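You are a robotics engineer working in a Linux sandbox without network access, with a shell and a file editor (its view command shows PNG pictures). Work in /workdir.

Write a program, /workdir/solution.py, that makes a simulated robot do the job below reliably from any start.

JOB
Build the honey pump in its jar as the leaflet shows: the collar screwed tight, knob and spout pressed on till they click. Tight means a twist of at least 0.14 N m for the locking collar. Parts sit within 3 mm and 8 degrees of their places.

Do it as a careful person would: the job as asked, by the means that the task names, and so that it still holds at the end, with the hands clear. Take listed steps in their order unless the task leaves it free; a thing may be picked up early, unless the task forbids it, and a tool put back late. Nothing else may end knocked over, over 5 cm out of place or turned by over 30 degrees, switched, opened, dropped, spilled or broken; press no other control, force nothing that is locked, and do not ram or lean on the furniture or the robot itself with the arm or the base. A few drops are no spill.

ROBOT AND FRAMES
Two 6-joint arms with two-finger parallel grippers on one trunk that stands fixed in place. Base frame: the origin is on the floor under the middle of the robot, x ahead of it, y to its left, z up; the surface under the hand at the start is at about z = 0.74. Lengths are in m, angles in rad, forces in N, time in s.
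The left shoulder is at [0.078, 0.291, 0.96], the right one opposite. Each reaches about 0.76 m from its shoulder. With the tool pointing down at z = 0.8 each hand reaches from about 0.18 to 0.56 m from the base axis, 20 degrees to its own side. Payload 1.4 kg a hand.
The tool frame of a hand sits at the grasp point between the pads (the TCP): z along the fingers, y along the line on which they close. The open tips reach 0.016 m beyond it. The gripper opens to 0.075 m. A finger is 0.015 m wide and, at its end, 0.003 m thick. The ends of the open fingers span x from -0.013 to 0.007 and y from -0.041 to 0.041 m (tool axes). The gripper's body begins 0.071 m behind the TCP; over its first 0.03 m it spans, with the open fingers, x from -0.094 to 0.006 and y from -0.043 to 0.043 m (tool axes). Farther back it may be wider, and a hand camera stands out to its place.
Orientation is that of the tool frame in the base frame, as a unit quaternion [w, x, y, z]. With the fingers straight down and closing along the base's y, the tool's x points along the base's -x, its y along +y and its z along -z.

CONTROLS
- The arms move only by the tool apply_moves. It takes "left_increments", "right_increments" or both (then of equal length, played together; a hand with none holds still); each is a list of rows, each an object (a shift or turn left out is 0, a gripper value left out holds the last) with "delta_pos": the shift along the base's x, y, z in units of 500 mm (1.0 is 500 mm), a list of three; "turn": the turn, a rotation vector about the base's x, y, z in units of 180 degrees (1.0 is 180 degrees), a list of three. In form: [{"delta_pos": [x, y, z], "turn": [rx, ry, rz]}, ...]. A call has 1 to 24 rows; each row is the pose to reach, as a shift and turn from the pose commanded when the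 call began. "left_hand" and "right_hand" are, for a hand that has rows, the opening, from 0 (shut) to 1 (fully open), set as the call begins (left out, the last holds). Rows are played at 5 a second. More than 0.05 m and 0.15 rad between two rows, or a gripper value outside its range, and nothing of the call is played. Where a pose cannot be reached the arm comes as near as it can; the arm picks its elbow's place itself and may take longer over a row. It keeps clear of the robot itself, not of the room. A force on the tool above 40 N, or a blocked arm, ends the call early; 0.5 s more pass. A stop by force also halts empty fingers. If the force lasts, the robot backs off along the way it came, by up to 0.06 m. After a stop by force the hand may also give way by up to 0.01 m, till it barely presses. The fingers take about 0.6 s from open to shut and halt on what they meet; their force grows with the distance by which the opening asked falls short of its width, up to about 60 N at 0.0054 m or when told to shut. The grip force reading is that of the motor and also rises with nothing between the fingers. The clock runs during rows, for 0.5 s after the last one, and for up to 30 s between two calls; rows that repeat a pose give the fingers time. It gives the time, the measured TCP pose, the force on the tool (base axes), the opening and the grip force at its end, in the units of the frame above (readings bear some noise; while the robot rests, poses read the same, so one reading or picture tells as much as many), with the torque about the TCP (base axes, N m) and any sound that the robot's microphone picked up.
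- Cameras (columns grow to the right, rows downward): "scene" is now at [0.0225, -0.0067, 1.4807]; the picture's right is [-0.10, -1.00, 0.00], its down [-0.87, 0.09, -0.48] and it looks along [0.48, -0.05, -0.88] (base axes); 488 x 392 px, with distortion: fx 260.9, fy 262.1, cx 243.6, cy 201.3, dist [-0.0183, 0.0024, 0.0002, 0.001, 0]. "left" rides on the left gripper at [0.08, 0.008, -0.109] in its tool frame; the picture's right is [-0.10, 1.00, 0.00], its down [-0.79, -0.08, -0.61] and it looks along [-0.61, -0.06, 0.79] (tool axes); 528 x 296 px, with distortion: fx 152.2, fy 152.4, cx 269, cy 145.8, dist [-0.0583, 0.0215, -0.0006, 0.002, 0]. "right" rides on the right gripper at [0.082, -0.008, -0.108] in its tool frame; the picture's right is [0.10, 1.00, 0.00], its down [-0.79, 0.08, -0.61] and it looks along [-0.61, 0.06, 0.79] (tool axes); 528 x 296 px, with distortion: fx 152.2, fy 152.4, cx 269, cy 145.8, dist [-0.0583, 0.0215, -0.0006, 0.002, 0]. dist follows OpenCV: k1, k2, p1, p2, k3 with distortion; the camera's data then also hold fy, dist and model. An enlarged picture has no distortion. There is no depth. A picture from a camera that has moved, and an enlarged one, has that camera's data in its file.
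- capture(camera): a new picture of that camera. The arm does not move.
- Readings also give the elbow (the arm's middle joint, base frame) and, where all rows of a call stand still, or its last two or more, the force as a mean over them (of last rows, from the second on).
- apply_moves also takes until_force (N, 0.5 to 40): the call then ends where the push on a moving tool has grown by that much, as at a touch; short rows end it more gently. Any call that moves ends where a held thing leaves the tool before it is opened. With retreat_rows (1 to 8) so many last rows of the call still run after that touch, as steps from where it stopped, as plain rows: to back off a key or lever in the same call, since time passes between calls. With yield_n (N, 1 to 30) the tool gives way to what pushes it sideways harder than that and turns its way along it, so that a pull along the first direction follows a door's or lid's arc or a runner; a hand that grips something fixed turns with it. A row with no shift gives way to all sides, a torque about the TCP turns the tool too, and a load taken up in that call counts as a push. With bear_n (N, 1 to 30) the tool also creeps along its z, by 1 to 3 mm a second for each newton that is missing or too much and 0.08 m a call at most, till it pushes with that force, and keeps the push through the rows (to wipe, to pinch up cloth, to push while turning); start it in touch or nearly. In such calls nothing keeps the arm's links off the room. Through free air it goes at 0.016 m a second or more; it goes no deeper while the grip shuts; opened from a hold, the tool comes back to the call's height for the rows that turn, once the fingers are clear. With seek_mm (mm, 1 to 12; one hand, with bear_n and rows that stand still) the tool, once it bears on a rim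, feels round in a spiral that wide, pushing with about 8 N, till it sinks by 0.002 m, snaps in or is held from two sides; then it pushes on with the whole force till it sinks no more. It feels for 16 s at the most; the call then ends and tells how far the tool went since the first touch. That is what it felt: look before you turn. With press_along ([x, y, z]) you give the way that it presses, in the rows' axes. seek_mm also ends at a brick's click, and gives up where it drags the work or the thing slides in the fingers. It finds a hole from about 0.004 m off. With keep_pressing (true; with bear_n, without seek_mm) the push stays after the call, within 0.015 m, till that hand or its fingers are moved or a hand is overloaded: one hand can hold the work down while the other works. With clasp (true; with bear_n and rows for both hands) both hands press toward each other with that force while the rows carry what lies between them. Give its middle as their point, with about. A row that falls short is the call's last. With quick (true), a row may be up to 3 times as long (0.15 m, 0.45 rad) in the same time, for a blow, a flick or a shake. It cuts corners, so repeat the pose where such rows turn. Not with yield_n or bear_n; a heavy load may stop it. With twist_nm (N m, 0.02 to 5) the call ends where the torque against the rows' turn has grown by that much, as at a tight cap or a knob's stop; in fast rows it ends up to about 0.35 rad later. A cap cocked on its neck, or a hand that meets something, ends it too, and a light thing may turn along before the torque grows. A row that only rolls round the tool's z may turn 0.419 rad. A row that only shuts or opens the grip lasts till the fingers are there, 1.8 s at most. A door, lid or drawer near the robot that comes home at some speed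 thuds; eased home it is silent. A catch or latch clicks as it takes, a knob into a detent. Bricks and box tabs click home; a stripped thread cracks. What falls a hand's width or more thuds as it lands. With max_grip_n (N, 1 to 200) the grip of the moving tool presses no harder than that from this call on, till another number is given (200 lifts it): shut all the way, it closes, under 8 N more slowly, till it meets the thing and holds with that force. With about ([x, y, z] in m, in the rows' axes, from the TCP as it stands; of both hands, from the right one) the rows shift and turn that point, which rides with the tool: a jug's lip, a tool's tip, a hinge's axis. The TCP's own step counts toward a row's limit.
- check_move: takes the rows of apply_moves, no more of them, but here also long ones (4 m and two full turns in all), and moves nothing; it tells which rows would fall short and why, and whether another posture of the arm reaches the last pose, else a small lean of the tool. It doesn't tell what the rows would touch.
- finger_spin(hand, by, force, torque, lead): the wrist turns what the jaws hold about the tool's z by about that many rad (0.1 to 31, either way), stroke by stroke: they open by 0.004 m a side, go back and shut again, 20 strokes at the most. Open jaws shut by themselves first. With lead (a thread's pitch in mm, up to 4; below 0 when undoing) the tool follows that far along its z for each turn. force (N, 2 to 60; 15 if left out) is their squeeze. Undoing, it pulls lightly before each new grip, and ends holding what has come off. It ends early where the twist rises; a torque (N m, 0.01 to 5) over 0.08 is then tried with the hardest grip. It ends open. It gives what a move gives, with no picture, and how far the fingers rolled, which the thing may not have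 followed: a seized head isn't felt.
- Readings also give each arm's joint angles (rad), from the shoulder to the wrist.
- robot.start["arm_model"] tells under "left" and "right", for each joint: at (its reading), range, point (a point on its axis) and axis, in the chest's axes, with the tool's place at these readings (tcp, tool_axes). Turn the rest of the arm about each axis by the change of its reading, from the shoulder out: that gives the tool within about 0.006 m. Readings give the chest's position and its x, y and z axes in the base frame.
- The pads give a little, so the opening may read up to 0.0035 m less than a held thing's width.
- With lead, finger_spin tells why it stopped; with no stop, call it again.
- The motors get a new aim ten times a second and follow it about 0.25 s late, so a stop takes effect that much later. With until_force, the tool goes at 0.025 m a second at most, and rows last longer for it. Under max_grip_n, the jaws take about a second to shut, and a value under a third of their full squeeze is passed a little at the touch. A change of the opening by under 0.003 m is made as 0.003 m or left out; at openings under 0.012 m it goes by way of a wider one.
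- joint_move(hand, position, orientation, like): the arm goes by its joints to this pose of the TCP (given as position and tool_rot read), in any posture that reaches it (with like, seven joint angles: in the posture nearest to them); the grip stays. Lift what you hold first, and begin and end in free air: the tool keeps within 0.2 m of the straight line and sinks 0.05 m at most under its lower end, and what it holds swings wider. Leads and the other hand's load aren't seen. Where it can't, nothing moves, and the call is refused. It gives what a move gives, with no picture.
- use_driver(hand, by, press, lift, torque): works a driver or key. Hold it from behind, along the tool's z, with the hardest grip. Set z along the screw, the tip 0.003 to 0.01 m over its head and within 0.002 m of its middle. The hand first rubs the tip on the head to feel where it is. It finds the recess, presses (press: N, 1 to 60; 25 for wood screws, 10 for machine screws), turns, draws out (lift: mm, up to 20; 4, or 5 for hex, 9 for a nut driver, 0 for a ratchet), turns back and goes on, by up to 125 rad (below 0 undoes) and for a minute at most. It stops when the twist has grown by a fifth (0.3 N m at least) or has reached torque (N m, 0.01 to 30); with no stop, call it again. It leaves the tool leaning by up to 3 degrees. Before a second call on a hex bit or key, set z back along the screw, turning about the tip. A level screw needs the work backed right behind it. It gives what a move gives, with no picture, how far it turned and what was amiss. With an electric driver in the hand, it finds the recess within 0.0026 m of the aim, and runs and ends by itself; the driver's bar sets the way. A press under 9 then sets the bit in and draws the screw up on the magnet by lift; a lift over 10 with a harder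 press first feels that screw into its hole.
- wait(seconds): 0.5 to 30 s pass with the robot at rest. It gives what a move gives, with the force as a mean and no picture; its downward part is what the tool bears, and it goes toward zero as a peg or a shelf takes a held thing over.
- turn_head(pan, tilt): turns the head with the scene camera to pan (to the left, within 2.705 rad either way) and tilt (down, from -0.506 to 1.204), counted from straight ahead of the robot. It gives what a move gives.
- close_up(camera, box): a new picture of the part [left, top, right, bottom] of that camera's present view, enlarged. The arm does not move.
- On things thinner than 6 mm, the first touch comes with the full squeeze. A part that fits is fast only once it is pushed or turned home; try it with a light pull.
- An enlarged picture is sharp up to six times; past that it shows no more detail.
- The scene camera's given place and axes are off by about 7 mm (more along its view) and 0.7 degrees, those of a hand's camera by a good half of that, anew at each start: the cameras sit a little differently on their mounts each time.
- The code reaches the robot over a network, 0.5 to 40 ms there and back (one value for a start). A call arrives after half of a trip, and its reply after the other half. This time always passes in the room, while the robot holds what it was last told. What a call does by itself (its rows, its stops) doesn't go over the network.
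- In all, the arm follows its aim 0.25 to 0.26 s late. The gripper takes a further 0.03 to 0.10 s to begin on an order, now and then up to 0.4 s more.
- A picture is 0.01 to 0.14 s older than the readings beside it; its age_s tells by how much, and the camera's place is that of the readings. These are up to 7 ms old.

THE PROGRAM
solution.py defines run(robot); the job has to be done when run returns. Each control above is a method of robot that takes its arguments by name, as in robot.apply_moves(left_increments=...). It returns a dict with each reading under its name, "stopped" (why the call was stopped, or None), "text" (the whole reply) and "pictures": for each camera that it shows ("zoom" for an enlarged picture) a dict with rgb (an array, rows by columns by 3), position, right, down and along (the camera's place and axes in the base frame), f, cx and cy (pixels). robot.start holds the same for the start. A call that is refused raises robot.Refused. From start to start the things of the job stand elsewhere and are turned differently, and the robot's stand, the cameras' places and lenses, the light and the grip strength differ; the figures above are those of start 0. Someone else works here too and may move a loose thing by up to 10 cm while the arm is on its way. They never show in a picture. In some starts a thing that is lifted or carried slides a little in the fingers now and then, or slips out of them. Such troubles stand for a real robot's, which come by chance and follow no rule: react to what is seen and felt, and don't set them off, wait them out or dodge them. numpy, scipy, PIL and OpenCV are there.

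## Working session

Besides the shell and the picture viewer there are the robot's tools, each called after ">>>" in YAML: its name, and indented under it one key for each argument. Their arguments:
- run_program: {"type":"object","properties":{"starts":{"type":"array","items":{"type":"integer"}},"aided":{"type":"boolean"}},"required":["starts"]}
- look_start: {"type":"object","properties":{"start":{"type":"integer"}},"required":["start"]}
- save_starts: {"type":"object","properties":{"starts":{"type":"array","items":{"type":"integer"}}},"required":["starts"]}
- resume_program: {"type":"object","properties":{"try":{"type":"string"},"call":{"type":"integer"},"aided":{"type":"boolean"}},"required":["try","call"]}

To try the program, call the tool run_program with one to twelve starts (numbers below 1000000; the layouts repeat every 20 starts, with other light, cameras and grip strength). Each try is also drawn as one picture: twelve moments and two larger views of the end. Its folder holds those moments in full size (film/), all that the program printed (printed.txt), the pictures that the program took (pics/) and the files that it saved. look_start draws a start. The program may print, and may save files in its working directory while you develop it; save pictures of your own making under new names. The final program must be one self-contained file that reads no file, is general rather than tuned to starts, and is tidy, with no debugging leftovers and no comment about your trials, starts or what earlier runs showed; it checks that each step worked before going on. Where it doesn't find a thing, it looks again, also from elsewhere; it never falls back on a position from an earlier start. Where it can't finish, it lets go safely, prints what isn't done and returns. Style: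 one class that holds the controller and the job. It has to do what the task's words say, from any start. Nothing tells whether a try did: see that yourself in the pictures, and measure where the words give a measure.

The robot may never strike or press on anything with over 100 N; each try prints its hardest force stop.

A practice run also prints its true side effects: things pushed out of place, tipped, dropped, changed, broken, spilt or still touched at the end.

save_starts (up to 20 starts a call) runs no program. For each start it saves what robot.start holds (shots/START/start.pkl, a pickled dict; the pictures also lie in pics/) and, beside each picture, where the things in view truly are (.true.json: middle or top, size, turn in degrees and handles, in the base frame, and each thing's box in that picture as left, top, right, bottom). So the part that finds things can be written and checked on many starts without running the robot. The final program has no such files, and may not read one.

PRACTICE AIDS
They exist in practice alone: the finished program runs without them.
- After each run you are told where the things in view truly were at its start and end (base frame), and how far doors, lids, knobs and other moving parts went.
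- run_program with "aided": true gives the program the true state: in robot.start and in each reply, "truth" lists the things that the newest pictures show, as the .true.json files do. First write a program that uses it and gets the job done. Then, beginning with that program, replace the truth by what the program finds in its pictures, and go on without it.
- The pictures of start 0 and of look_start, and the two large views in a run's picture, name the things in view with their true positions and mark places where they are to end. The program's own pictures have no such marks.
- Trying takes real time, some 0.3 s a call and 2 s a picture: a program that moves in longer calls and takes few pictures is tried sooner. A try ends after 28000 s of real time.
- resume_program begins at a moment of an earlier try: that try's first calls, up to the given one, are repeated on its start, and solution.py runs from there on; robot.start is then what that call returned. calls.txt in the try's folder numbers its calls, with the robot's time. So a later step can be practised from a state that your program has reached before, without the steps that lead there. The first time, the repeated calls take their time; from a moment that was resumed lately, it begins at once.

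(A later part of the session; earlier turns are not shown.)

```bash
cd /workdir; cat src/d_vision.py src/d_wfind.py
```

```text
# ---------------------------------------------------------------- seeing
# A node is a pose that a fit may change; a thing is a shape at the end of a chain of nodes.

def node(frame, shift=None, turn=None):
    """A pose, with its uncertainty along and about its own axes (none: it is held fixed)."""
    made = Record(pose=frame.copy(), prior=frame.copy(), weight=None)
    if shift is not None:
        made.weight = np.diag(1 / np.r_[np.ones(3) * shift, np.ones(3) * turn] ** 2)
    return made


def placed(chain):
    frame = np.eye(4)
    for link in chain:
        frame = frame @ link.pose
    return frame


def thing(name, form, *chain, margin=0.0):
    return Record(name=name, shape=form, chain=chain, margin=margin)


def told_camera(picture):
    axes = np.c_[picture["right"], picture["down"], picture["along"]]
    return pose(picture["position"], Rotation.from_matrix(axes).as_matrix())


def zoom_box(lens, point, radius):
    """The box of a camera's picture that holds a ball, which is given in the camera's frame."""
    size = np.array(lens["rgb"].shape[1::-1])
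    depth = max(point[2], 0.05)
    slope = np.clip(point[:2] / depth, -1.8, 1.8)
    bulge = np.polyval([lens["dist"][1], lens["dist"][0], 1], slope @ slope) if "dist" in lens else 1
    half = size * np.clip(lens["f"] * radius * length(point) / depth ** 2 / size[1], 1 / 12, 1 / 2)
    middle = np.clip(lens["f"] * bulge * slope + (lens["cx"], lens["cy"]), half, size - half)
    return np.r_[middle - half, middle + half].round().astype(int).tolist()


def make_view(picture):
    rgb = np.ascontiguousarray(picture["rgb"])
    focal = np.array([picture["f"], picture.get("fy", picture["f"])])
    centre = np.array([picture["cx"], picture["cy"]]) - 0.5
    if picture.get("dist") is not None:
        lens = np.array([[focal[0], 0, centre[0]], [0, focal[1], centre[1]], [0, 0, 1]])
        maps = cv2.initUndistortRectifyMap(lens, np.array(picture["dist"], float), None, lens,
                                           rgb.shape[1::-1], cv2.CV_32FC1)
        rgb = cv2.remap(rgb, *maps, cv2.INTER_CUBIC, borderMode=cv2.BORDER_REPLICATE)
    smooth = cv2.GaussianBlur(rgb.astype(np.float32), (0, 0), 0.6)
    across, down = (cv2.Scharr(smooth, -1, *way, scale=1 / 32) for way in ((1, 0), (0, 1)))
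    tensor = np.dstack([(across * across).mean(2), (across * down).mean(2), (down * down).mean(2)])
    tensor /= (cv2.GaussianBlur(smooth.mean(2), (0, 0), 1.5)[..., None] + 25) / 150
    grain = np.sqrt(np.percentile(tensor[..., 0] + tensor[..., 2], 30))
    told = told_camera(picture)
    return Record(rgb=rgb, focal=focal, centre=centre, size=np.array(rgb.shape[1::-1]), tensor=tensor,
                  faint=max(1.5, 2.5 * grain), told=told, chain=(node(told),), things=[])


def project(view, points):
    """Pixels of points that are given in the camera's own frame."""
    return points[..., :2] / np.maximum(points[..., 2:], 1e-4) * view.focal + view.centre


def span(planes, eye, rays, margin):
    """Where rays from the eye enter and leave a convex solid, in parts of their length."""
    rate = rays @ planes[:, :3].T
    cut = -(planes[:, :3] @ eye + planes[:, 3] + margin) / np.where(np.abs(rate) < 1e-12, 1e-12, rate)
    return np.where(rate < -1e-12, cut, -np.inf).max(1), np.where(rate < -1e-12, np.inf, cut).min(1)


def hidden(eye, points, things, margin=0.3 * MM, start=0.0):
    """Which points the things hide from the eye; the first stretch of each ray may be left out."""
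    blocked = np.zeros(len(points), bool)
    for other in (other for other in things if other.shape.opaque):
        back = inverse(placed(other.chain))
        origin = carry(back, eye)
        rays = carry(back, points) - origin
        lengths = (rays * rays).sum(1)
        for piece in other.shape.solids:
            way = piece.middle - origin
            near = np.flatnonzero(~blocked & (way @ way - (rays @ way) ** 2 / lengths < piece.reach ** 2))
            if len(near):
                enter, leave = span(piece.planes, origin, rays[near], margin)
                enter, leave = np.maximum(enter, start / np.sqrt(lengths[near])), np.minimum(leave, 1)
                hit = enter < leave
                for hole in piece.holes:
                    first, last = span(hole, origin, rays[near], -margin)
                    hit &= (first > enter) | (last < leave)
                blocked[near[hit]] = True
    return blocked


def contour(form, eye):
    """The points and tangents of a shape's outline, seen from a point in its own frame."""
    points, tangents, radii = form.edges[:, :3], form.edges[:, 3:6], form.edges[:, 6:]
    toward = eye - points
    toward -= tangents * (toward * tangents).sum(1, keepdims=True)
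    lean = np.minimum(radii / length(toward)[:, None], 1)
    toward = unit(toward)
    middle = points + radii * lean * toward
    aside = radii * np.sqrt(1 - lean ** 2) * np.cross(tangents, toward)
    round_ones = radii[:, 0] > 0
    return np.vstack([middle + aside, (middle - aside)[round_ones]]), np.vstack([tangents, tangents[round_ones]])


def outline(view, item, others):
    """The visible outline of a thing: points in the world, their pixels and normals."""
    camera, frame = placed(view.chain), placed(item.chain)
    points, tangents = contour(item.shape, carry(inverse(frame), camera[:3, 3]))
    points, tangents = carry(frame, points), tangents @ frame[:3, :3].T @ camera[:3, :3]
    local = carry(inverse(camera), points)
    pixels = project(view, local)
    along = tangents[:, :2] - local[:, :2] * tangents[:, 2:] / np.maximum(local[:, 2:], 1e-4)
    keep = np.flatnonzero((local[:, 2] > 0.02) & (pixels > 3).all(1) & (pixels < view.size - 4).all(1)
                          & (length(along) > 0.25))
    keep = keep[~hidden(camera[:3, 3], points[keep], others, start=50 * MM)]
    return points[keep], pixels[keep], unit(along[keep, ::-1] * (1, -1))


def edge_marks(view, pixels, normals, reach):
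    """Along each normal: the places (pixels) and worths (0 to 1) of the picture's edges."""
    steps = np.arange(-reach - 1, reach + 2, dtype=np.float32)
    grid = (pixels[:, None] + steps[:, None] * normals[:, None]).astype(np.float32)
    side = (normals[:, None, ::-1] * (1.3, -1.3)).astype(np.float32)
    tensor = sum(cv2.remap(view.tensor, grid + k * side, None, cv2.INTER_LINEAR) for k in (-1, 0, 1)) / 3
    nx, ny = normals[:, :1], normals[:, 1:]
    power = np.maximum(tensor[..., 0] * nx * nx + 2 * tensor[..., 1] * nx * ny + tensor[..., 2] * ny * ny, 0)
    aligned = power / (tensor[..., 0] + tensor[..., 2] + 1e-6)
    level = np.sqrt(power)
    before, here, after = level[:, :-2], level[:, 1:-1], level[:, 2:]
    worth = np.clip(1 - view.faint / (here + 1e-6), 0, 1) * np.clip(4 * aligned[:, 1:-1] - 2.6, 0, 1)
    worth *= (here >= before) & (here > after)
    places = steps[1:-1] + np.clip((before - after) / (2 * (before - 2 * here + after) - 1e-6), -0.5, 0.5)
    best = np.argsort(-worth / (1 + np.abs(places) / reach), axis=1)[:, :6]
    return np.take_along_axis(places, best, 1), np.take_along_axis(worth, best, 1)


def gather(views, free, slack, names):
    """For every outline point: how the free nodes move it, and the edges that lie near it."""
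    rows = []
    for view in views:
        camera = placed(view.chain)
        for item in view.things:
            moved = [(link, chain[:k + 1], sign) for chain, sign in ((item.chain, 1), (view.chain, -1))
                     for k, link in enumerate(chain) if id(link) in free
                     and not any(link is other for other in (view.chain if sign > 0 else item.chain))]
            if not moved or not len(item.shape.edges) or (names and item.name not in names):
                continue
            points, pixels, normals = outline(view, item, view.things)
            if len(points) < 4:
                continue
            local = carry(inverse(camera), points)
            scaled = normals * view.focal / local[:, 2:]
            pull = np.c_[scaled, -(scaled * local[:, :2]).sum(1) / local[:, 2]] @ camera[:3, :3].T
            slopes = np.zeros((len(points), 6 * len(free)))
            for link, chain, sign in moved:
                frame = placed(chain)
                way = sign * pull @ frame[:3, :3]
                column = 6 * free[id(link)]
                slopes[:, column:column + 6] = np.c_[way, np.cross(carry(inverse(frame), points), way)]
            spread = np.clip(slack * view.focal[0] / local[:, 2], 0.8, 14)
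            places, worths = edge_marks(view, pixels, normals, int(2 * spread.max()) + 3)
            rows.append((slopes, places, worths, spread, np.full(len(points), min(1, 60 / len(points)) ** 0.5)))
    return [np.concatenate(column) for column in zip(*rows)]


def fit(views, nodes, slacks=(2 * MM, 0.7 * MM, 0), names=None, hold=None):
    """Moves the nodes till the outlines lie on the pictures' edges; gives the information matrix."""
    free = {id(link): k for k, link in enumerate(nodes)}
    prior = np.zeros((6 * len(nodes),) * 2)
    for k, link in enumerate(nodes):
        prior[6 * k:6 * k + 6, 6 * k:6 * k + 6] = link.weight
    information = prior
    for slack in slacks:
        found = gather(views, free, slack, names)
        if not found:
            break
        slopes, places, worths, spread, share = found
        home = np.concatenate([twist(link.pose, link.prior) for link in nodes])
        step = np.zeros(len(home))
        for narrowing in (1, 1, 0.8, 0.8, 0.6, 0.6, 0.5, 0.5):
            width = np.maximum(spread * narrowing, 0.8)
            belief = worths * np.exp(-0.5 * ((places - (slopes @ step)[:, None]) / width[:, None]) ** 2)
            total = belief.sum(1)
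            weights = share * total / (total + 0.15) / (1.5 * width) ** 2
            information = prior + (slopes.T * weights) @ slopes
            aim = (belief * places).sum(1) / (total + 1e-9)
            step = np.linalg.solve(information, prior @ home + slopes.T @ (weights * aim))
        for k, link in enumerate(nodes):
            link.pose = twisted(link.pose, step[6 * k:6 * k + 6])
        if hold:
            hold()
    return information - prior


def agreement(views, name, tolerance=1.2):
    """The part of a thing's visible outline that lies on edges, and the number of its points."""
    hits = []
    for view in views:
        for item in view.things:
            if item.name == name:
                _, pixels, normals = outline(view, item, view.things)
                if len(pixels):
                    places, worths = edge_marks(view, pixels, normals, 3)
                    hits.append((np.minimum(2 * worths, 1) * np.exp(-0.5 * (places / tolerance) ** 2)).max(1))
    hits = np.concatenate(hits + [[]])
    return (hits.mean() if len(hits) else 0.0), len(hits)


def edge_distances(view, ignored=False):
    """For each of eight directions, every pixel's distance to the nearest edge that faces it."""
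    xx, xy, yy = np.moveaxis(view.tensor, 2, 0)
    level, facing = np.sqrt(xx + yy), 0.5 * np.arctan2(2 * xy, xx - yy)
    columns, rows = np.meshgrid(*[np.arange(n, dtype=np.float32) for n in view.size])
    ridge = (level > 1.8 * view.faint) > ignored
    for sign in (-1, 1):
        ridge &= level >= cv2.remap(level, columns + sign * np.cos(facing), rows + sign * np.sin(facing),
                                    cv2.INTER_LINEAR)
    return np.array([cv2.distanceTransform((~ridge | (np.cos(2 * facing - k * np.pi / 4) < 0.77)).astype(np.uint8),
                                           cv2.DIST_L2, 3) for k in range(8)])


def look_up(maps, pixels, normals):
    """The values of eight maps, one for each direction, at outline pixels (0 outside of the picture)."""
    bins = np.round(np.arctan2(normals[..., 1], normals[..., 0]) * (8 / np.pi)).astype(int) % 8
    size = maps.shape[:0:-1]
    spots = np.clip(pixels + 0.5, -1, size).astype(int)
    inside = (spots.min(-1) > 0) & (spots[..., 0] < size[0]) & (spots[..., 1] < size[1])
    return inside * maps[bins, inside * spots[..., 1], inside * spots[..., 0]]


def try_motions(view, motions, tolerance, names=None, most=120):
    """Scores motions of the named things, given in the world, by how their outlines meet edges."""
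    found = [outline(view, item, view.things) for item in view.things
             if len(item.shape.edges) and (not names or item.name in names)]
    found = [[column[thinned(len(column), most)] for column in columns] for columns in found]
    points, _, normals = map(np.concatenate, zip(*found))
    closeness = 1 / (1 + (edge_distances(view) / tolerance) ** 2)
    return np.concatenate([look_up(closeness, project(view, carry(batch, points)), normals).sum(1) / (len(points) + 1)
                           for batch in batches(inverse(placed(view.chain)) @ motions, 500)])


def clearance(frames, balls, things, enough=30 * MM):
    """For each frame: the least gap between the beads that it carries and the things, or some gap well below zero."""
    stack, middle = frames.reshape(-1, 4, 4), (balls[:, :3].min(0) + balls[:, :3].max(0)) / 2
    middles, reach = carry(stack, middle), (length(balls[:, :3] - middle) + balls[:, 3]).max()
    gaps = np.full(len(stack), enough)
    for item in things:
        back, radii = inverse(placed(item.chain)), balls[:, 3] + item.margin
        beyond = box_distance(item.shape, carry(back, middles)) - reach - item.margin
        near = np.flatnonzero((beyond < gaps) & (gaps > -10 * MM))
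        points = carry(back @ stack[near], balls[:, :3])
        rows, columns = np.nonzero(box_distance(item.shape, points) - radii < gaps[near, None])
        points, rows, radii = points[rows, columns], near[rows], radii[columns]
        for piece in item.shape.solids if len(rows) else ():
            outside = box_distance(piece, points)
            close = outside - radii < gaps[rows]
            spots = np.c_[points[close], np.ones(close.sum())]
            gap = np.maximum((piece.planes @ spots.T).max(0), outside[close])
            for hole in piece.holes:
                gap = np.maximum(gap, -(hole @ spots.T).max(0))
            np.minimum.at(gaps, rows[close], gap - radii[close])
    return gaps.reshape(frames.shape[:-2])


def box_distance(form, points):
    """How far points are outside of the box that holds a shape or a solid."""
    x, y, z = (np.abs(points[..., k] - form.middle[k]) - form.half[k] for k in range(3))
    return np.maximum(np.maximum(x, y), z)


def colours(view, points):
    """The picture's colours at points in the world (black outside of it)."""
    pixels = project(view, carry(inverse(placed(view.chain)), points.reshape(-1, 3))).astype(np.float32)
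    return cv2.remap(view.rgb, pixels.reshape(len(points), -1, 2), None, cv2.INTER_LINEAR).reshape(points.shape)


def board_guesses(view):
    """Poses of the kit, in the base frame, at which the board covers the blue and its edges meet those of the blue."""
    cell, height = 5 * MM, TABLE_HEIGHT + BOARD_THICK * MM
    xs, ys = steps(-0.1, 1.1, cell), steps(-0.8, 0.8, cell)
< truncated lines 283-298 >
...else wherever it may stand."""
    middle = pose((0.22, -0.06, -BOARD_THICK * MM), rot(28 * DEG * Y))
    link = node(middle)
    view.things = view.things + [thing("leaflet", LEAFLET, link)]
    for step, tolerance in (8, 2.0), (2, 1.0):
        foot, shifts = pose(link.pose[:3, 3]), grid(steps(-9, 9, 1), steps(-20, 20, 1), [0]) * step * MM
        turns = spin(Z, steps(-2, 2, 0.25) * step * DEG)
        motions = (foot @ pose(shifts)[:, None] @ turns @ inverse(foot)).reshape(-1, 4, 4)
        scores = try_motions(view, motions, tolerance, ["leaflet"], 200)
        link.pose = motions[scores.argmax()] @ link.pose
    return thing("leaflet", *((LEAFLET_ROOM, link) if scores.max() > 0.45 else (LEAFLET_RANGE, node(middle))))


def lock_on(views, link, motions, slack):
    """Places a camera's node from afar: tries its motions, and refines the best few by the kit's edges."""
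    start, best = link.pose, (-1.0, link.pose)
    scores = sum(try_motions(view, start @ inverse(start @ motions), 2.5, LANDMARKS) for view in views)
    for k in np.argsort(-scores)[:4]:
        link.pose = start @ motions[k]
        fit(views, [link], slack * np.array([1, 0.6, 0.35, 0.2, 0]), LANDMARKS)
        best = max(best, (kit_agreement(views), link.pose), key=lambda item: item[0])
    link.pose = best[1]
    return best[0]


def kit_agreement(views):
    shares, counts = np.transpose([agreement(views, name) for name in LANDMARKS])
    return shares @ np.minimum(counts, 60) / max(np.minimum(counts, 60).sum(), 100)


# ---------------------------------------------------------------- finding loose parts

SEARCH_AREA = grid(steps(-230, 270, 5), steps(-340, 330, 5), [0]) * MM
SEARCH_AREA = SEARCH_AREA[clearance(pose(SEARCH_AREA), beads([Z], 8), [thing("", KEEP_OUT), thing("", JAR)]) > 0]
SEARCH_TREE = KDTree(SEARCH_AREA[:, :2])


def ground(points):
    """The height of the board or the table under points."""
    x, y = points[..., 0] / MM, points[..., 1] / MM
    return -BOARD_THICK * MM * ((np.abs(x - np.mean(BOARD_X)) > np.ptp(BOARD_X) / 2 - 2) | (np.abs(y) > BOARD_Y[1] - 2))


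def over_jar(points):
    return (np.abs(points[..., :2]) < (44 * MM, 70 * MM)).all(-1)


def on_pump(frame):
    """Whether a part in this pose is in the jar or over it."""
    return over_jar(frame[..., :3, 3])


def misplaced(part, frames):
    """Whether a loose part in these poses reaches into the jar or lies outside the area that is searched."""
    astray = SEARCH_TREE.query(carry(frames, part.shape.middle)[..., :2])[0] > 8 * MM
    return astray | over_jar(carry(frames, part.beads[:, :3])).any(-1)


def headroom(form, frames):
    """How far a shape in these poses is above the board, and how far above the table beside it."""
    if frames.ndim > 2 and len(frames) > 2000:
        return np.hstack([headroom(form, batch) for batch in batches(frames, 2000)])
    points = np.vstack([form.edges[form.edges[:, 6] == 0, :3], form.corners])
    points = carry(frames.astype(np.float32), points[thinned(len(points), 173)]).astype(np.float32)
    floor = ground(points)
    return np.array([np.where(side, points[..., 2] - floor, 1).min(-1) for side in (floor == 0, floor < 0)])


def leveller(part, frames):
    """The turns that bring a part from these poses to the nearest way in which it lies on a flat top."""
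    up = frames[..., 2, :3]
    if part.round:
        nearest = part.ups[np.abs(np.arccos(up[..., 2:].clip(-1, 1)) - np.arccos(part.ups[:, 2])).argmin(-1)]
        nearest = nearest * Z + unit(up * (1, 1, 0)) * nearest[..., :1]
    else:
        nearest = part.ups[(up @ part.ups.T).argmax(-1)]
    return pose(part.shape.middle, swing(up, nearest)) @ pose(-part.shape.middle)


def steadiness(part, frames):
    """1 for poses in which a part lies flat or leans down off the board's edge, 0 for those in which it can't rest."""
    room, leans = np.abs(headroom(part.shape, frames)), rotvec(leveller(part, frames)[..., :3, :3])
    downhill = np.cross(unit((frames[..., :3, :3] @ leans[..., None])[..., 0]), 50 * MM * Z)
    middles = carry(frames, part.shape.middle)
    backward = part.round & (ground(middles + downhill) > ground(middles - downhill))
    misfit = np.minimum(room.max(0) / (3 * MM) + 3 * backward, length(leans) / (5 * DEG) + room.min(0) / (3 * MM))
    return 1 / (1 + misfit ** 2)


def lay_flat(part, frames):
    frames = frames @ inverse(leveller(part, frames))
    frames[..., 2, 3] -= headroom(part.shape, frames).min(0)
    return frames


def sketches(form, count=40):
    """A shape's visible outline, thinned out, from each of many sides."""
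    if not hasattr(form, "sides"):
        height, turn = np.linspace(-0.995, 0.995, 200), 2.39996 * np.arange(200)
        form.sides = np.c_[np.sqrt(1 - height ** 2)[:, None] * np.c_[np.cos(turn), np.sin(turn)], height]
        form.sketches = []
        for eye in form.middle + 0.45 * form.sides:
            points, tangents = contour(form, eye)
            seen = np.flatnonzero(~hidden(eye, points, [thing("", form)]))
            form.sketches.append(np.c_[points, tangents][seen[np.linspace(0, len(seen) - 1, count).astype(int)]])
        form.sketches = np.array(form.sketches, np.float32)
    return form.sides, form.sketches


def tints(view):
    """Where the picture is red, where yellow and where neither of these nor green."""
    red, green, blue = np.moveaxis(cv2.GaussianBlur(view.rgb, (0, 0), 1).astype(np.float32) + 8, 2, 0)
    masks = {"red": (red > 1.9 * green) & (red > 1.9 * blue), "yellow": (green > 1.6 * blue) & (red > 0.9 * green)}
    masks["plain"] = ~(masks["red"] | masks["yellow"] | (green > 1.15 * np.maximum(red, blue)))
    masks["red"] |= (cv2.dilate(np.uint8(masks["red"]), np.ones((25, 25))) > 0) & (red + green + blue < 150)
    return masks


def clues(view):
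    """What a view shows beyond the things that are known: its other edges, and which pixels those things cover."""
    back = inverse(placed(view.chain))
    covered, explained = np.zeros((2, *view.size[::-1]), np.uint8)
    scale = view.focal[0] * MM / length(back[:3, 3])
    for item in view.things:
        _, pixels, normals = outline(view, item, view.things)
        for pixel, along in zip(pixels, normals[:, ::-1] * (3.5, -3.5) * scale):
            cv2.line(explained, *np.int32([pixel - along, pixel + along]).tolist(), 1, 3)
        for piece in item.shape.solids if item.name not in ("board", "table", "room") else ():
            corners = carry(back @ placed(item.chain), piece.corners)
            hull = cv2.convexHull(np.int32(project(view, corners[corners[:, 2] > 0.03]).clip(-3000, 3000)))
            if hull is not None and (piece.reach > 12 * MM or item.name != "stands"):
                for mask in [covered] if item.name == "jar" else [covered, explained]:
                    cv2.fillConvexPoly(mask, hull, 1)
    return Record(view=view, back=back, scale=scale, distances=edge_distances(view, explained > 0), tints=tints(view),
                  covered=cv2.erode(covered, np.ones((3, 3))) > 0)


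def evidence(clue, tint, tolerance):
    """Eight maps of how much an outline pixel speaks for a part of this tint."""
    blur = max(tolerance * clue.scale, 1.0)
    close = 1 / (1 + (clue.distances / np.float32(blur)) ** 2)
    tinted = cv2.dilate(np.uint8(clue.tints[tint]), np.ones((2 * int(blur) + 3,) * 2)) > 0
    worth = np.where(tinted, close - 0.5 * close.mean(0) + (-0.2 if tint == "plain" else 0.1), -0.25)
    return worth * ~clue.covered


def weigh(form, frames, clue, maps):
    """How much a view speaks for each of these poses of a shape."""
    if len(frames) > 5000:
        return np.concatenate([weigh(form, batch, clue, maps) for batch in batches(frames, 5000)])
    frames = (clue.back @ frames).astype(np.float32)
    middles = carry(frames, form.middle)
    off = np.abs(project(clue.view, middles) - clue.view.size / 2) - clue.view.size / 2
    seen = np.flatnonzero(off.max(1) < form.reach / MM * clue.scale / 2)
    sides, library = sketches(form)
    sketch = library[(-(middles[seen, None] @ frames[seen, :3, :3])[:, 0] @ sides.T).argmax(1)]
    turned = frames[seen, :3, :3].swapaxes(1, 2)
    local, tangents = sketch[..., :3] @ turned + frames[seen, None, :3, 3], sketch[..., 3:] @ turned
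    along = tangents[..., :2] - local[..., :2] * (tangents[..., 2:] / local[..., 2:])
    scores = np.zeros(len(frames))
    scores[seen] = look_up(maps, project(clue.view, local), along[..., ::-1] * np.float32((1, -1))).mean(1)
    return scores


def busy_places(found, tint, area):
    """The places on the board and around it at which nearly all views show something of this tint."""
    places = area + np.outer(ground(area) + 10 * MM, Z)
    votes = np.zeros((2, len(places)))
    for clue in found:
        size = 2 * int(12 * clue.scale) + 1
        marks = (clue.distances.min(0) < 1) & (cv2.dilate(np.uint8(clue.tints[tint]), np.ones((3, 3))) > 0)
        busy = cv2.blur(np.float32(marks), (size, size)) * size > 0.8
        states = np.broadcast_to(np.where(clue.covered, 0, 2 - busy), (8,) + busy.shape)
        state = look_up(states, project(clue.view, carry(clue.back, places)), places)
        votes += state == 1, state == 2
    return places[votes[0] > 3 * votes[1]]


def ranks(kinds):
    """For each row, how many of the rows before it round to the same values."""
    kind = np.unique(kinds.round().astype(int), axis=0, return_inverse=True)[1].ravel()
    order = np.argsort(kind, kind="stable")
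    return (np.arange(len(kind)) - np.searchsorted(kind[order], kind[order]))[np.argsort(order)]


def varied(part, frames, count):
    """The first of these poses that differ from each other; no region gets over half of them while others have any."""
    kinds = np.c_[carry(frames, part.shape.middle)[:, :2] / 0.01, frames[:, :3, 2] / 0.4, frames[:, :3, 1] / 0.4]
    distinct = np.flatnonzero(ranks(kinds[:, :5 if part.round else 8]) == 0)
    crowded = ranks(kinds[distinct, :2] / 12) >= count // 2
    return frames[distinct[np.argsort(crowded, kind="stable")[:count]]]


def likely_poses(part, found, chance, area=SEARCH_AREA):
    """A few poses of a part that the views speak for, bred from random ones on the ground."""
    places, form, count = busy_places(found, part.tint, area), part.shape, part.tries
    if not len(places):
        return []
    places = chance.choice(places, count) + chance.normal(0, 3 * MM, (count, 3))
    at_edge = np.ptp(ground(places[:, None] + hoop(form.reach, 0, count=8)), axis=1) > 0
    leans = chance.normal(0, 0.35, (count, 3)) * np.outer(chance.random(count) < 0.05 + 0.5 * at_edge, (1, 1, 0))
    frames = (pose(places, rot(leans)) @ spin(Z, chance.uniform(0, 2 * np.pi, count))
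              @ pose(rotation=swing(chance.choice(part.ups, count), Z))
              @ chance.choice(part.symmetries, count) @ pose(-form.middle))
    frames[:, 2, 3] -= headroom(form, frames).min(0)
    for tolerance in 3 + form.reach / 0.025, 4, 3.2, 2.5, 2, 1.5, 1.2:
        scores = sum(weigh(form, frames, clue, evidence(clue, part.tint, tolerance)) for clue in found)
        order = np.argsort(-scores)[:2000]
        order = order[~misplaced(part, frames[order])]
        if not len(order):
            return []
        frames = frames[order[np.argsort(-scores[order] * (tolerance + steadiness(part, frames[order])))]]
        best = varied(part, frames, int(14 * tolerance ** 2))
        spread = 0.5 * tolerance * MM * np.array([1, 1, 1] + [2 / form.reach] * 2 + [(2 + 9 * part.round) / form.reach])
        changes = chance.normal(0, spread * chance.uniform(0.3, 1.5, (4000, 1)))
        frames = twisted(np.resize(best, (4000, 4, 4)) @ pose(form.middle), changes) @ pose(-form.middle)
        frames[:2000] = lay_flat(part, frames[:2000])
        frames[2000:3600, 2, 3] -= headroom(form, frames[2000:3600]).min(0)
        frames[-len(best):] = best
    return list(varied(part, best, 6))


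def fit_part(part, link, views, slacks=(1.5 * MM, 0.8 * MM, 0)):
    """Fits a loose part to the views; one that lies nearly flat is taken to lie flat."""
    def hold():
        if "ball" in part.name:
            link.pose = pose(link.pose[:3, 3])
        flat = lay_flat(part, link.pose)
        if length(twist(flat, link.pose) / np.repeat([4 * MM, 0.2 * MM / part.shape.reach + 6 * DEG], 3)) < 1:
            link.pose = flat
    return fit(views, [link], slacks, [part.name], hold)


def showing(views, part, *chain):
    """The same views, with a part taken to be at the end of this chain, or with none, left out."""
    added = [thing(part.name, part.shape, *chain)] if chain else []
    return [Record(**{**vars(view), "things": [item for item in view.things if item.name != part.name] + added})
            for view in views]


def knob_likeness(view, frame):
    """How well red fills the knob's outline and ends there; seen from below, it has to show its dark hole."""
    camera, corners = placed(view.chain), carry(frame, SHAPES["knob"].corners)
    middle = carry(frame, SHAPES["knob"].middle)
    rim = corners[cv2.convexHull(np.float32(project(view, carry(inverse(camera), corners))), returnPoints=False)[:, 0]]
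    rim = rim[~hidden(camera[:3, 3], rim, view.things, start=50 * MM)]
    if not len(rim):
        return 0.0
    red, green, _ = np.moveaxis(colours(view, middle + np.multiply.outer((0.88, 1.12), rim - middle)), 2, 0)
    inside, outside = red > 1.5 * green
    hole, face = colours(view, carry(frame, np.array([hoop(2.5, 0), hoop(12, 0)]) * MM))[..., 0].mean(1)
    holeless = unit(camera[:3, 3] - middle) @ frame[:3, 2] < -0.3 and hole > 0.75 * face
    return (inside & ~outside).mean() * (0.2 if holeless else 1)


def support(part, frame, clue):
    """How much a view speaks for a pose of a part."""
    score = weigh(part.shape, frame[None], clue, evidence(clue, part.tint, 1.2))[0]
    if score > 0 and "ball" in part.name:
        red, _, blue = colours(clue.view, frame[None, :3, 3])[0]
        return score * (red > 0.65 * blue)
    return score * knob_likeness(clue.view, frame) ** 2 if score > 0 and part.name == "knob" else score


def best_fit(part, frames, found):
    """The best fitting node for a part from these poses on, and how much views from several places speak for it."""
    best = -1.0, None
    if part.name == "knob" and len(frames):
        frames = [*frames, lay_flat(part, pose(carry(frames[0], part.shape.middle)))]
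    for frame in frames:
        link = node(frame, 3 * MM, 5 * DEG)
        fit_part(part, link, showing([clue.view for clue in found], part, link))
        places = {}
        for clue in found:
            places.setdefault(id(clue.view.chain[0]), []).append(support(part, link.pose, clue))
        scores = np.sort([max(each, key=abs) for each in places.values()])
        score = (scores.sum() - 0.5 * scores[-1]) * (0.6 + 0.4 * steadiness(part, link.pose))
        if not misplaced(part, link.pose):
            best = max(best, (score, link), key=lambda item: item[0])
    return best
```

```bash
cd /workdir; cat src/e_arm.py src/f_grips.py
```

```text
# ---------------------------------------------------------------- the arms

SIDES = {"left": 1, "right": -1}
JOINT_AXES = np.array([Z, Y, Y, Y, Z, X])
JOINT_SEATS = pose(MM * np.array([(0, 0, 0), (20, 0, 0), (0, 0, 264), (245, 0, 60), (74, 0, 0), (0, 0, 0)]))
JOINT_SEATS[2] = JOINT_SEATS[2] @ spin(Y, -np.pi / 2)
TOOL_SEAT = pose((0.1663, 0, -0.044), rot(Y * np.pi / 2))
JOINT_LOW = np.array([-2.0, -1.5, 0.45, -1.51, -1.51, -2.04])
JOINT_HIGH = np.array([2.0, 2.0, 2.9, 1.51, 1.51, 2.04])
LINK_MASSES = (1, (0, 0, 0.13), 1.4), (2, (0.13, 0, 0.05), 1.0), (3, (0.06, 0, 0.02), 0.45), (5, (0.057, 0, 0), 1.0)
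STIFFNESS = np.array([80, 80, 80, 12, 12, 12])
FRICTION_LAG = np.array([4, 15, 11, 10, 8, 6]) * 1e-3
SAG = np.array([0, -2, -3, 1, 0, 0]) * 1e-3
BACKLASH = 0.002
FULL_OPENING = 0.075
TRUNK = shape(solid(grid((-60, 162), (-412, 412), (835, 895))), solid(drum([(30, 890), (30, 1500)], (-35, 0))))

# What the readings don't tell of an arm, in rows of six: the place of its foot, the seat of its tool,
# and for each joint its zero, its give under load, its backlash and what is left over.
FLAW_MEAN = np.ravel([[0.007, 0, -0.006, 0, -0.021, 0], [0] * 6, [0] * 6,
                      [0, 0.001, 0, 0.0045, 0.006, 0], [BACKLASH] * 6, [0] * 6])
FLAW_SPREAD = np.ravel([[0.02, 0.02, 0.008, 0.008, 0.01, 0.016], [0.001] * 3 + [0.007] * 3,
                        [0.012, 0.014, 0.014, 0.05, 0.05, 0.05], [1e-4, 0.001, 0.0015, 0.004, 0.006, 0.001],
                        [0.0007] * 6, [0.001, 0.001, 0.001, 0.002, 0.002, 0.002]])


def links(angles):
    """The frames of the six joints and of the tool, from the arm's foot."""
    frames = [np.eye(4)]
    for k in range(6):
        frames.append(frames[-1] @ JOINT_SEATS[k] @ spin(JOINT_AXES[k], angles[..., k]))
    return np.stack(frames[1:] + [frames[-1] @ TOOL_SEAT], -3)


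def tool_at(angles):
    return links(angles)[..., 6, :, :]


def joint_angles(tools):
    """The joint angles that bring the tool to these poses; out of reach, the elbow is left straight."""
    wrist = carry(tools, (-0.044, 0, -0.1663))
    heading = np.arctan2(wrist[..., 1], wrist[..., 0])
    axes = rot(np.multiply.outer(-heading, Z)) @ tools[..., :3, :3]
    pitch = (np.arctan2(-axes[..., 2, 2], axes[..., 0, 2]) + np.pi / 2) % (2 * np.pi) - np.pi / 2
    yaw = np.arcsin(np.clip(axes[..., 1, 2], -1, 1))
    roll = np.arctan2(np.sin(pitch) * axes[..., 0, 1] + np.cos(pitch) * axes[..., 2, 1],
                      (axes[..., 1, 1] + 1e-12) / np.maximum(np.cos(yaw), 1e-6))
    out = length(wrist[..., :2]) - 0.02 - 0.074 * np.cos(pitch)
    up = wrist[..., 2] + 0.074 * np.sin(pitch)
    upper, fore = 0.264, np.hypot(0.245, 0.06)
    bend = np.arccos(np.clip((out ** 2 + up ** 2 - upper ** 2 - fore ** 2) / (2 * upper * fore), -1, 1))
    shoulder = np.arctan2(out, up) - np.arctan2(fore * np.sin(bend), upper + fore * np.cos(bend))
    elbow = bend + np.arctan2(0.06, 0.245)
    return np.stack([heading, shoulder, elbow, pitch - shoulder - elbow + np.pi / 2, yaw, roll], -1)


def leeway(angles):
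    """How far the nearest joint is from the end of its range."""
    return np.minimum(angles - JOINT_LOW, JOINT_HIGH - angles).min(-1)


def levers(frames, point):
    """How a point moves with each joint."""
    axes = np.einsum("kij,kj->ki", frames[:6, :3, :3], JOINT_AXES)
    return np.cross(axes, point - frames[:6, :3, 3])


def burden(arm):
    """The downward force on the tool: the weight of what it holds, less the push that it exerts."""
    return (arm.part.weight if arm.part else 0.0) - arm.push


def yielding(arm, angles):
    """How far the aim has to lie beyond these angles for the soft joints to hold them."""
    frames = links(angles)
    return SAG + levers(frames, frames[6, :3, 3])[:, 2] * burden(arm) / STIFFNESS


def joint_errors(arm, angles, flaws):
    frames = links(angles)
    load = -burden(arm) * levers(frames, frames[6, :3, 3])[:, 2]
    for k, at, mass in LINK_MASSES:
        load -= 9.81 * mass * levers(frames, carry(frames[k], at))[:, 2] * (np.arange(6) <= k)
    flank = np.clip(arm.flank + load / 0.04, -1, 1)
    return np.einsum("...kj,kj->...j", flaws[..., 2:, :], [np.ones(6), load, flank, np.ones(6)])


def true_links(arm, angles, flaws=None):
    """Where the links truly are, in the kit's frame, when the motors read these angles."""
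    flaws = arm.flaws if flaws is None else flaws
    flaws = flaws.reshape(flaws.shape[:-1] + (6, 6))
    errors = joint_errors(arm, angles if angles.ndim == 1 else angles[len(angles) // 2], flaws)
    frames = twisted(arm.foot, flaws[..., :1, :]) @ links(angles + errors)
    frames[..., 6, :, :] = twisted(frames[..., 6, :, :], flaws[..., 1, :])
    return frames


def motor_angles(arm, tools):
    """The readings at which the tool truly has these poses; exact for one, near enough for a stack."""
    flaws = arm.flaws.reshape(6, 6)
    true = joint_angles(inverse(twisted(arm.foot, flaws[0])) @ tools @ inverse(twisted(np.eye(4), flaws[1])))
    angles = true - joint_errors(arm, arm.angles, flaws)
    for _ in range(2 * (tools.ndim == 2)):
        angles = true - joint_errors(arm, angles, flaws)
    return angles


def tool_doubt(arm):
    """The tool's pose as reckoned, its slopes against the arm's flaws, and its covariance."""
    tools = true_links(arm, arm.angles, arm.flaws + 1e-5 * np.eye(37, 36, -1))[:, 6]
    slopes = twist(tools[0], tools[1:]).T / 1e-5
    return tools[0], slopes, slopes @ arm.doubt @ slopes.T


def learn_flaws(arm, seen, information):
    """A Kalman update of the arm's flaws from a fit that placed the tool."""
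    reckoned, slopes, doubt = tool_doubt(arm)
    gain = arm.doubt @ slopes.T @ np.linalg.inv(doubt)
    arm.flaws = arm.flaws + gain @ twist(reckoned, seen)
    arm.doubt = arm.doubt - gain @ (doubt - np.linalg.inv(np.linalg.inv(doubt) + information)) @ gain.T


def note_travel(arm, angles):
    """Takes in a new reading: backlash changes sides, and what was only locally true fades."""
    travel, arm.angles = angles - arm.angles, angles
    arm.flank = np.clip(arm.flank - travel / BACKLASH, -1, 1)
    kept = np.r_[np.ones(30), np.exp(-np.abs(travel) / 0.2 - 0.02)]
    arm.flaws = arm.flaws * kept
    arm.doubt = arm.doubt * np.outer(kept, kept) + np.diag((1 - kept ** 2) * FLAW_SPREAD ** 2)


def row_aims(start, end, pace):
    """Joint aims from one to another, no farther apart than a row may be."""
    tools = tool_at(np.linspace(start, end, 9))
    hops = twist(tools[:-1], tools[1:])
    count = 8 * max(length(hops[:, :3]).max() / 0.04, length(hops[:, 3:]).max() / 0.13, np.abs(end - start).max() / 1.2)
    return list(np.linspace(start, end, 2 + int(count / pace))[1:])


def tool_pose(position, heading, tilt, roll=0.0):
    """A tool that leans from straight down toward a heading."""
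    return pose(position) @ spin(Z, heading) @ spin(Y, np.pi - np.asarray(tilt)) @ spin(Z, roll)


# A finger, level by level from its tip: z, x of the near and of the far edge, and thickness.
FINGER = np.array([(16, 5.4, -3, 3), (8, 6.2, -12.3, 3.9), (-14, 8.3, -26.7, 6.4), (-26, 9.4, -34.5, 10),
                   (-40, 10.8, -43.6, 14.4), (-56, 12.3, -56, 19), (-71, 12.3, -80, 20)])


def finger_shape(side):
    levels = [[(x, side * y, z) for y in (0, thick) for x in (near, far)] for z, near, far, thick in FINGER]
    inner_near, inner_far, outer_near, _ = np.swapaxes(levels, 0, 1)
    lines = inner_near[:6], inner_far[:5], outer_near[:6], [outer_near[0], inner_near[0], inner_far[0]]
    return shape(*[edge(line, 0, 1.5) for line in lines], *[solid(a + b) for a, b in zip(levels, levels[1:])])


def finger_beads(side):
    rows = []
    for z, count in (14.2, 2), (9, 3), (2, 4), (-6, 4), (-14, 4), (-24, 4), (-36, 4), (-50, 4), (-62, 5):
        near, far, thick = (np.interp(-z, -FINGER[:, 0], column) for column in FINGER.T[1:])
        across = np.linspace(near - thick / 2, far + thick / 2, count)
        spare = max(-z / 12, 0)
        rows.append(beads(grid(across, [side * (thick / 2 + spare)], [z]), thick / 2 + spare))
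    return np.vstack(rows)


FINGER_SHAPES = {side: finger_shape(side) for side in (-1, 1)}
FINGER_BEADS = {side: finger_beads(side) for side in (-1, 1)}
PALM = shape(solid(grid((-92, 12), (-46, 46), (-84, -58))), solid(grid((-100, -70), (-16, 16), (-116, -84))),
             solid(drum([(31, -84), (31, -175)], (-44, 0))), solid(grid((-20, 80), (-12, 12), (-128, -112))),
             solid(grid((73, 103), (-19, 19), (-131, -101))))
PALM_BEADS = np.vstack([beads(grid((-1, -22, -43, -64, -84), (-36, -12, 12, 36), [-71]), 13),
                        beads(grid([-44], [0], (-108, -140, -170)), 33), beads([(-86, 0, -100)], 20),
                        beads(grid((0, 22, 44, 66), [0], [-120]), 8), beads(grid([88], (-7, 7), [-116]), 14.5)])
LIMBS = {1: ([(0, 0, 70), (0, 0, 264)], 42), 2: ([(0, 0, 0), (50, 0, 58), (245, 0, 60)], 38),
         3: ([(74, 0, -30), (74, 0, 100)], 42)}
LIMB_SHAPES = {k: shape(*pipe(path, radius).solids) for k, (path, radius) in LIMBS.items()}
LIMB_BEADS = {k: edge(path, radius, 45)[:, (0, 1, 2, 6)] for k, (path, radius) in LIMBS.items()}


def resting_postures(arm, eye):
    """Postures with the arm out of the way; first come those that hide least of the table from an eye."""
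    table = grid(steps(0.3, 0.7, 0.04), steps(-0.4, 0.3, 0.04), [TABLE_HEIGHT])

    def screening(angles):
        frames = arm.shoulder @ links(angles)
        limbs = [thing("limb", form, node(frames[k])) for k, form in {**LIMB_SHAPES, 6: PALM}.items()]
        return hidden(eye, table, limbs, -15 * MM).sum() // 10
    return sorted([np.array([arm.side * heading, *bends, 0, 0]) for bends in ((0.06, 1.55, 1.38), (-0.5, 1.2, 1.3))
                   for heading in (0.8, 0.4, 1.2, 1.6)], key=screening)


# ---------------------------------------------------------------- the parts and the ways to hold them

SPARE = 14 * MM
RELEASE = 8 * MM
APPROACH = 45 * MM
HOVER = 24 * MM
LIFT = 45 * MM
ENTRY = 9 * MM
CELL = 4 * MM
DETOUR = 4.0
ATTEMPTS = 8
TIGHT = 0.32
SKEWS = np.vstack([0 * Z, *[hoop(angle * DEG, 0, count=8)[1:, (0, 2, 1)] for angle in (14, 25)]])
SQUAT = "collar", "ring", "knob"
# The rounds of a search: the line of sight that is wanted, and the places at which the left hand looks.
BESIDE_JAR, BEHIND_JAR = [(-0.13, 0.11, 0.02), (0.08, 0.11, 0.02)], [(0.09, 0.035, 0.015), (0.09, -0.035, 0.015)]
ROUNDS = (-Z, BESIDE_JAR), (-Z, BEHIND_JAR), *[(unit(gaze), BESIDE_JAR) for gaze in (X - Z, Y - Z, -Y - Z)]


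def finger_room(tools, openings, things):
    return np.min([clearance(tools @ pose(np.multiply.outer(side * openings / 2, Y)), FINGER_BEADS[side], things)
                   for side in (-1, 1)], 0)


def hand_room(tools, openings, things):
    """The least gap between a hand and things; the palm has to keep farther off than the fingers."""
    palm = clearance(tools, PALM_BEADS, things, 36 * MM)
    return np.minimum(finger_room(tools, openings, things), np.clip(palm / 3, palm - 6 * MM, palm))


def limb_room(frames, things):
    return np.min([clearance(frames[:, k], balls, things) for k, balls in LIMB_BEADS.items()], 0)


def footprint(things, reach):
    """A map of what things cover, seen from above, that reaches so many cells from the origin."""
    covered = np.zeros((2 * reach + 1,) * 2, np.uint8)
    for item in things:
        for piece in item.shape.solids:
            cells = np.round(carry(placed(item.chain), piece.corners)[:, 1::-1] / CELL + reach).astype(np.int32)
            cv2.fillConvexPoly(covered, cv2.convexHull(cells), 1)
    return covered


def grips(points, axes, width, depths=(4, 8, 12), cost=0.0, aside=-2):
    """Tool poses in a part's frame that close along the axes on the points (mm), with widths and costs."""
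    seats = pose(np.array(points)[:, None] * MM, swing(Y, np.array(axes, float))).reshape(-1, 1, 1, 4, 4)
    tools = seats @ spin(Y, steps(0, 352, 7.5) * DEG)[:, None] @ pose(-grid([aside], [0], depths) * MM)
    costs = np.resize(cost + (np.array(depths) / 15) ** 2, tools.size // 16)
    return tools.reshape(-1, 4, 4), np.full(len(costs), width * MM), costs


def fitting(item, tools, openings, ways):
    """Which grips the open fingers can slide into along these ways without touching the part itself."""
    return np.min([hand_room(pose(-back * MM * ways) @ tools, openings, [item]) for back in (0, 8, 16, 28)], 0) > 2 * MM


def kit_part(name, ups, tries, *ways, tint="plain", force=60, weight=0.0, steady=2, turns=True, flips=False, tees=(),
             leans=()):
    """A part of the pump, which may be alike when turned or flipped.

    Ups are its directions that may point up as it lies; the first few are steady enough for setting it down.
    Leans are poses, relative to a lying one, in which it can be let go and then sinks onto that side.
    """
    form = SHAPES[name.split()[-1]]
    symmetries = spin(Z, steps(0, 345, 15) * DEG if turns else [0.0])
    if flips:
        symmetries = np.vstack([symmetries, pose(2 * form.middle, rot(np.pi * X)) @ symmetries])
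    tools, widths, costs = map(np.concatenate, zip(*ways))
    item = thing(name, form)
    free = (hand_room(tools, widths + 3 * MM, [item]) > 1 * MM) & fitting(item, tools, widths + SPARE, tools[:, :3, 2])
    points = np.vstack([form.corners, form.edges[form.edges[:, 6] == 0, :3]])
    homes = [pose(np.r_[tee, 14] * MM) for tee in tees]
    return Record(name=name, shape=form, ups=unit(ups), rests=unit(ups[:steady]), tries=tries, tint=tint, force=force,
                  weight=weight, round=turns, symmetries=symmetries, releases=np.array([*symmetries, *leans]),
                  grips=Record(tools=tools[free], widths=widths[free], costs=costs[free]),
                  beads=beads(points[thinned(len(points), 97)] / MM, 0), homes=homes, chain=tuple(map(node, homes)),
                  views=[], tried=[], guesses=[], over_pump=False, done=False)


def release_costs(part):
    return 2 * DETOUR * (np.arange(len(part.releases)) >= len(part.symmetries))


def kit_parts():
    """The parts in the leaflet's order."""
    around, upright = hoop(1, 0, count=24)[1:], hoop(1, 0, count=12)[1:, ::-1]
    on_its_pipe = pose(35.7 * MM * Z) @ spin(X, [-55 * DEG]) @ pose(-35.7 * MM * Z)
    return [
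        kit_part("body", [Z, X, -X], 40000, grips([(*BARREL, 100)], around, 31.6, (2, 8)),
                 grips([(*OUTLET, 90)], around, 24.5, (2, 8), 0.4), grips([(*BARREL, 55)], [Y, -Y], 31.6, (2, 8)),
                 weight=3.8, steady=3, turns=False),
        *[kit_part(name, [Z], 3000, grips([(0, 0, 0)], [Y], 16, (9, 11.5), aside=0.5), force=10, tees=[tee])
          for name, tee in zip(("first ball", "second ball"), TEES)],
        kit_part("spring", [Z, X, -Z], 20000, grips(grid([0], [0], (7, 14, 27.5)), [Y], 22), force=15, flips=True),
        kit_part("plunger", [Z, X - 0.09 * Z, Z], 10000, grips(grid([0], [0], (58, 72)), [Y], 9.7),
                 grips(grid([0], [0], (30, 44)), [Y], 9.7, (8, 12), 0.3),
                 grips([(0, 0, 6.5)], [Y], 22.5, (8, 12), 0.3)),
        kit_part("lid", [Z], 15000, grips(grid([38.2], (-12, 0, 12), [19]), [X, -X], 9.5),
                 grips(grid([38.2], [0], (17, 23)), [Y, -Y], 48.8, (4, 8, 11, 13), 0.3), weight=1.0, turns=False),
        kit_part("collar", [Z, X, Z, -Z], 20000, grips(grid([0], [0], (14, 19)), [Y], 42.3)),
        kit_part("ring", [Z, X, -Z], 3000, grips(grid([0], [0], (5.5, 7.5)), [Y], 23.6, (8, 11, 13.5)),
                 tint="yellow", force=25, flips=True),
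        kit_part("knob", [Z, X, -Z], 4000, grips(grid([0], [0], (6, 9)), [Y], 38, (8, 11, 13)),
                 grips([(0, 0, 13)], [Y], 38, (8, 11, 13), 0.5), tint="red"),
        kit_part("spout", [(x, side, z) for x, z in ((0, -0.27), (0.15, 0.27)) for side in (-1, 1)], 60000,
                 grips([(0, 0, 8)], around, 25, (6, 11)),
                 grips([(-1, 0, 25)], [Y, -Y], 10.6, (6, 11)),
                 grips(grid((-28, -50), [0], [35.7]), upright, 10.6, (8, 12), 1.0), turns=False, leans=on_its_pipe)]
```

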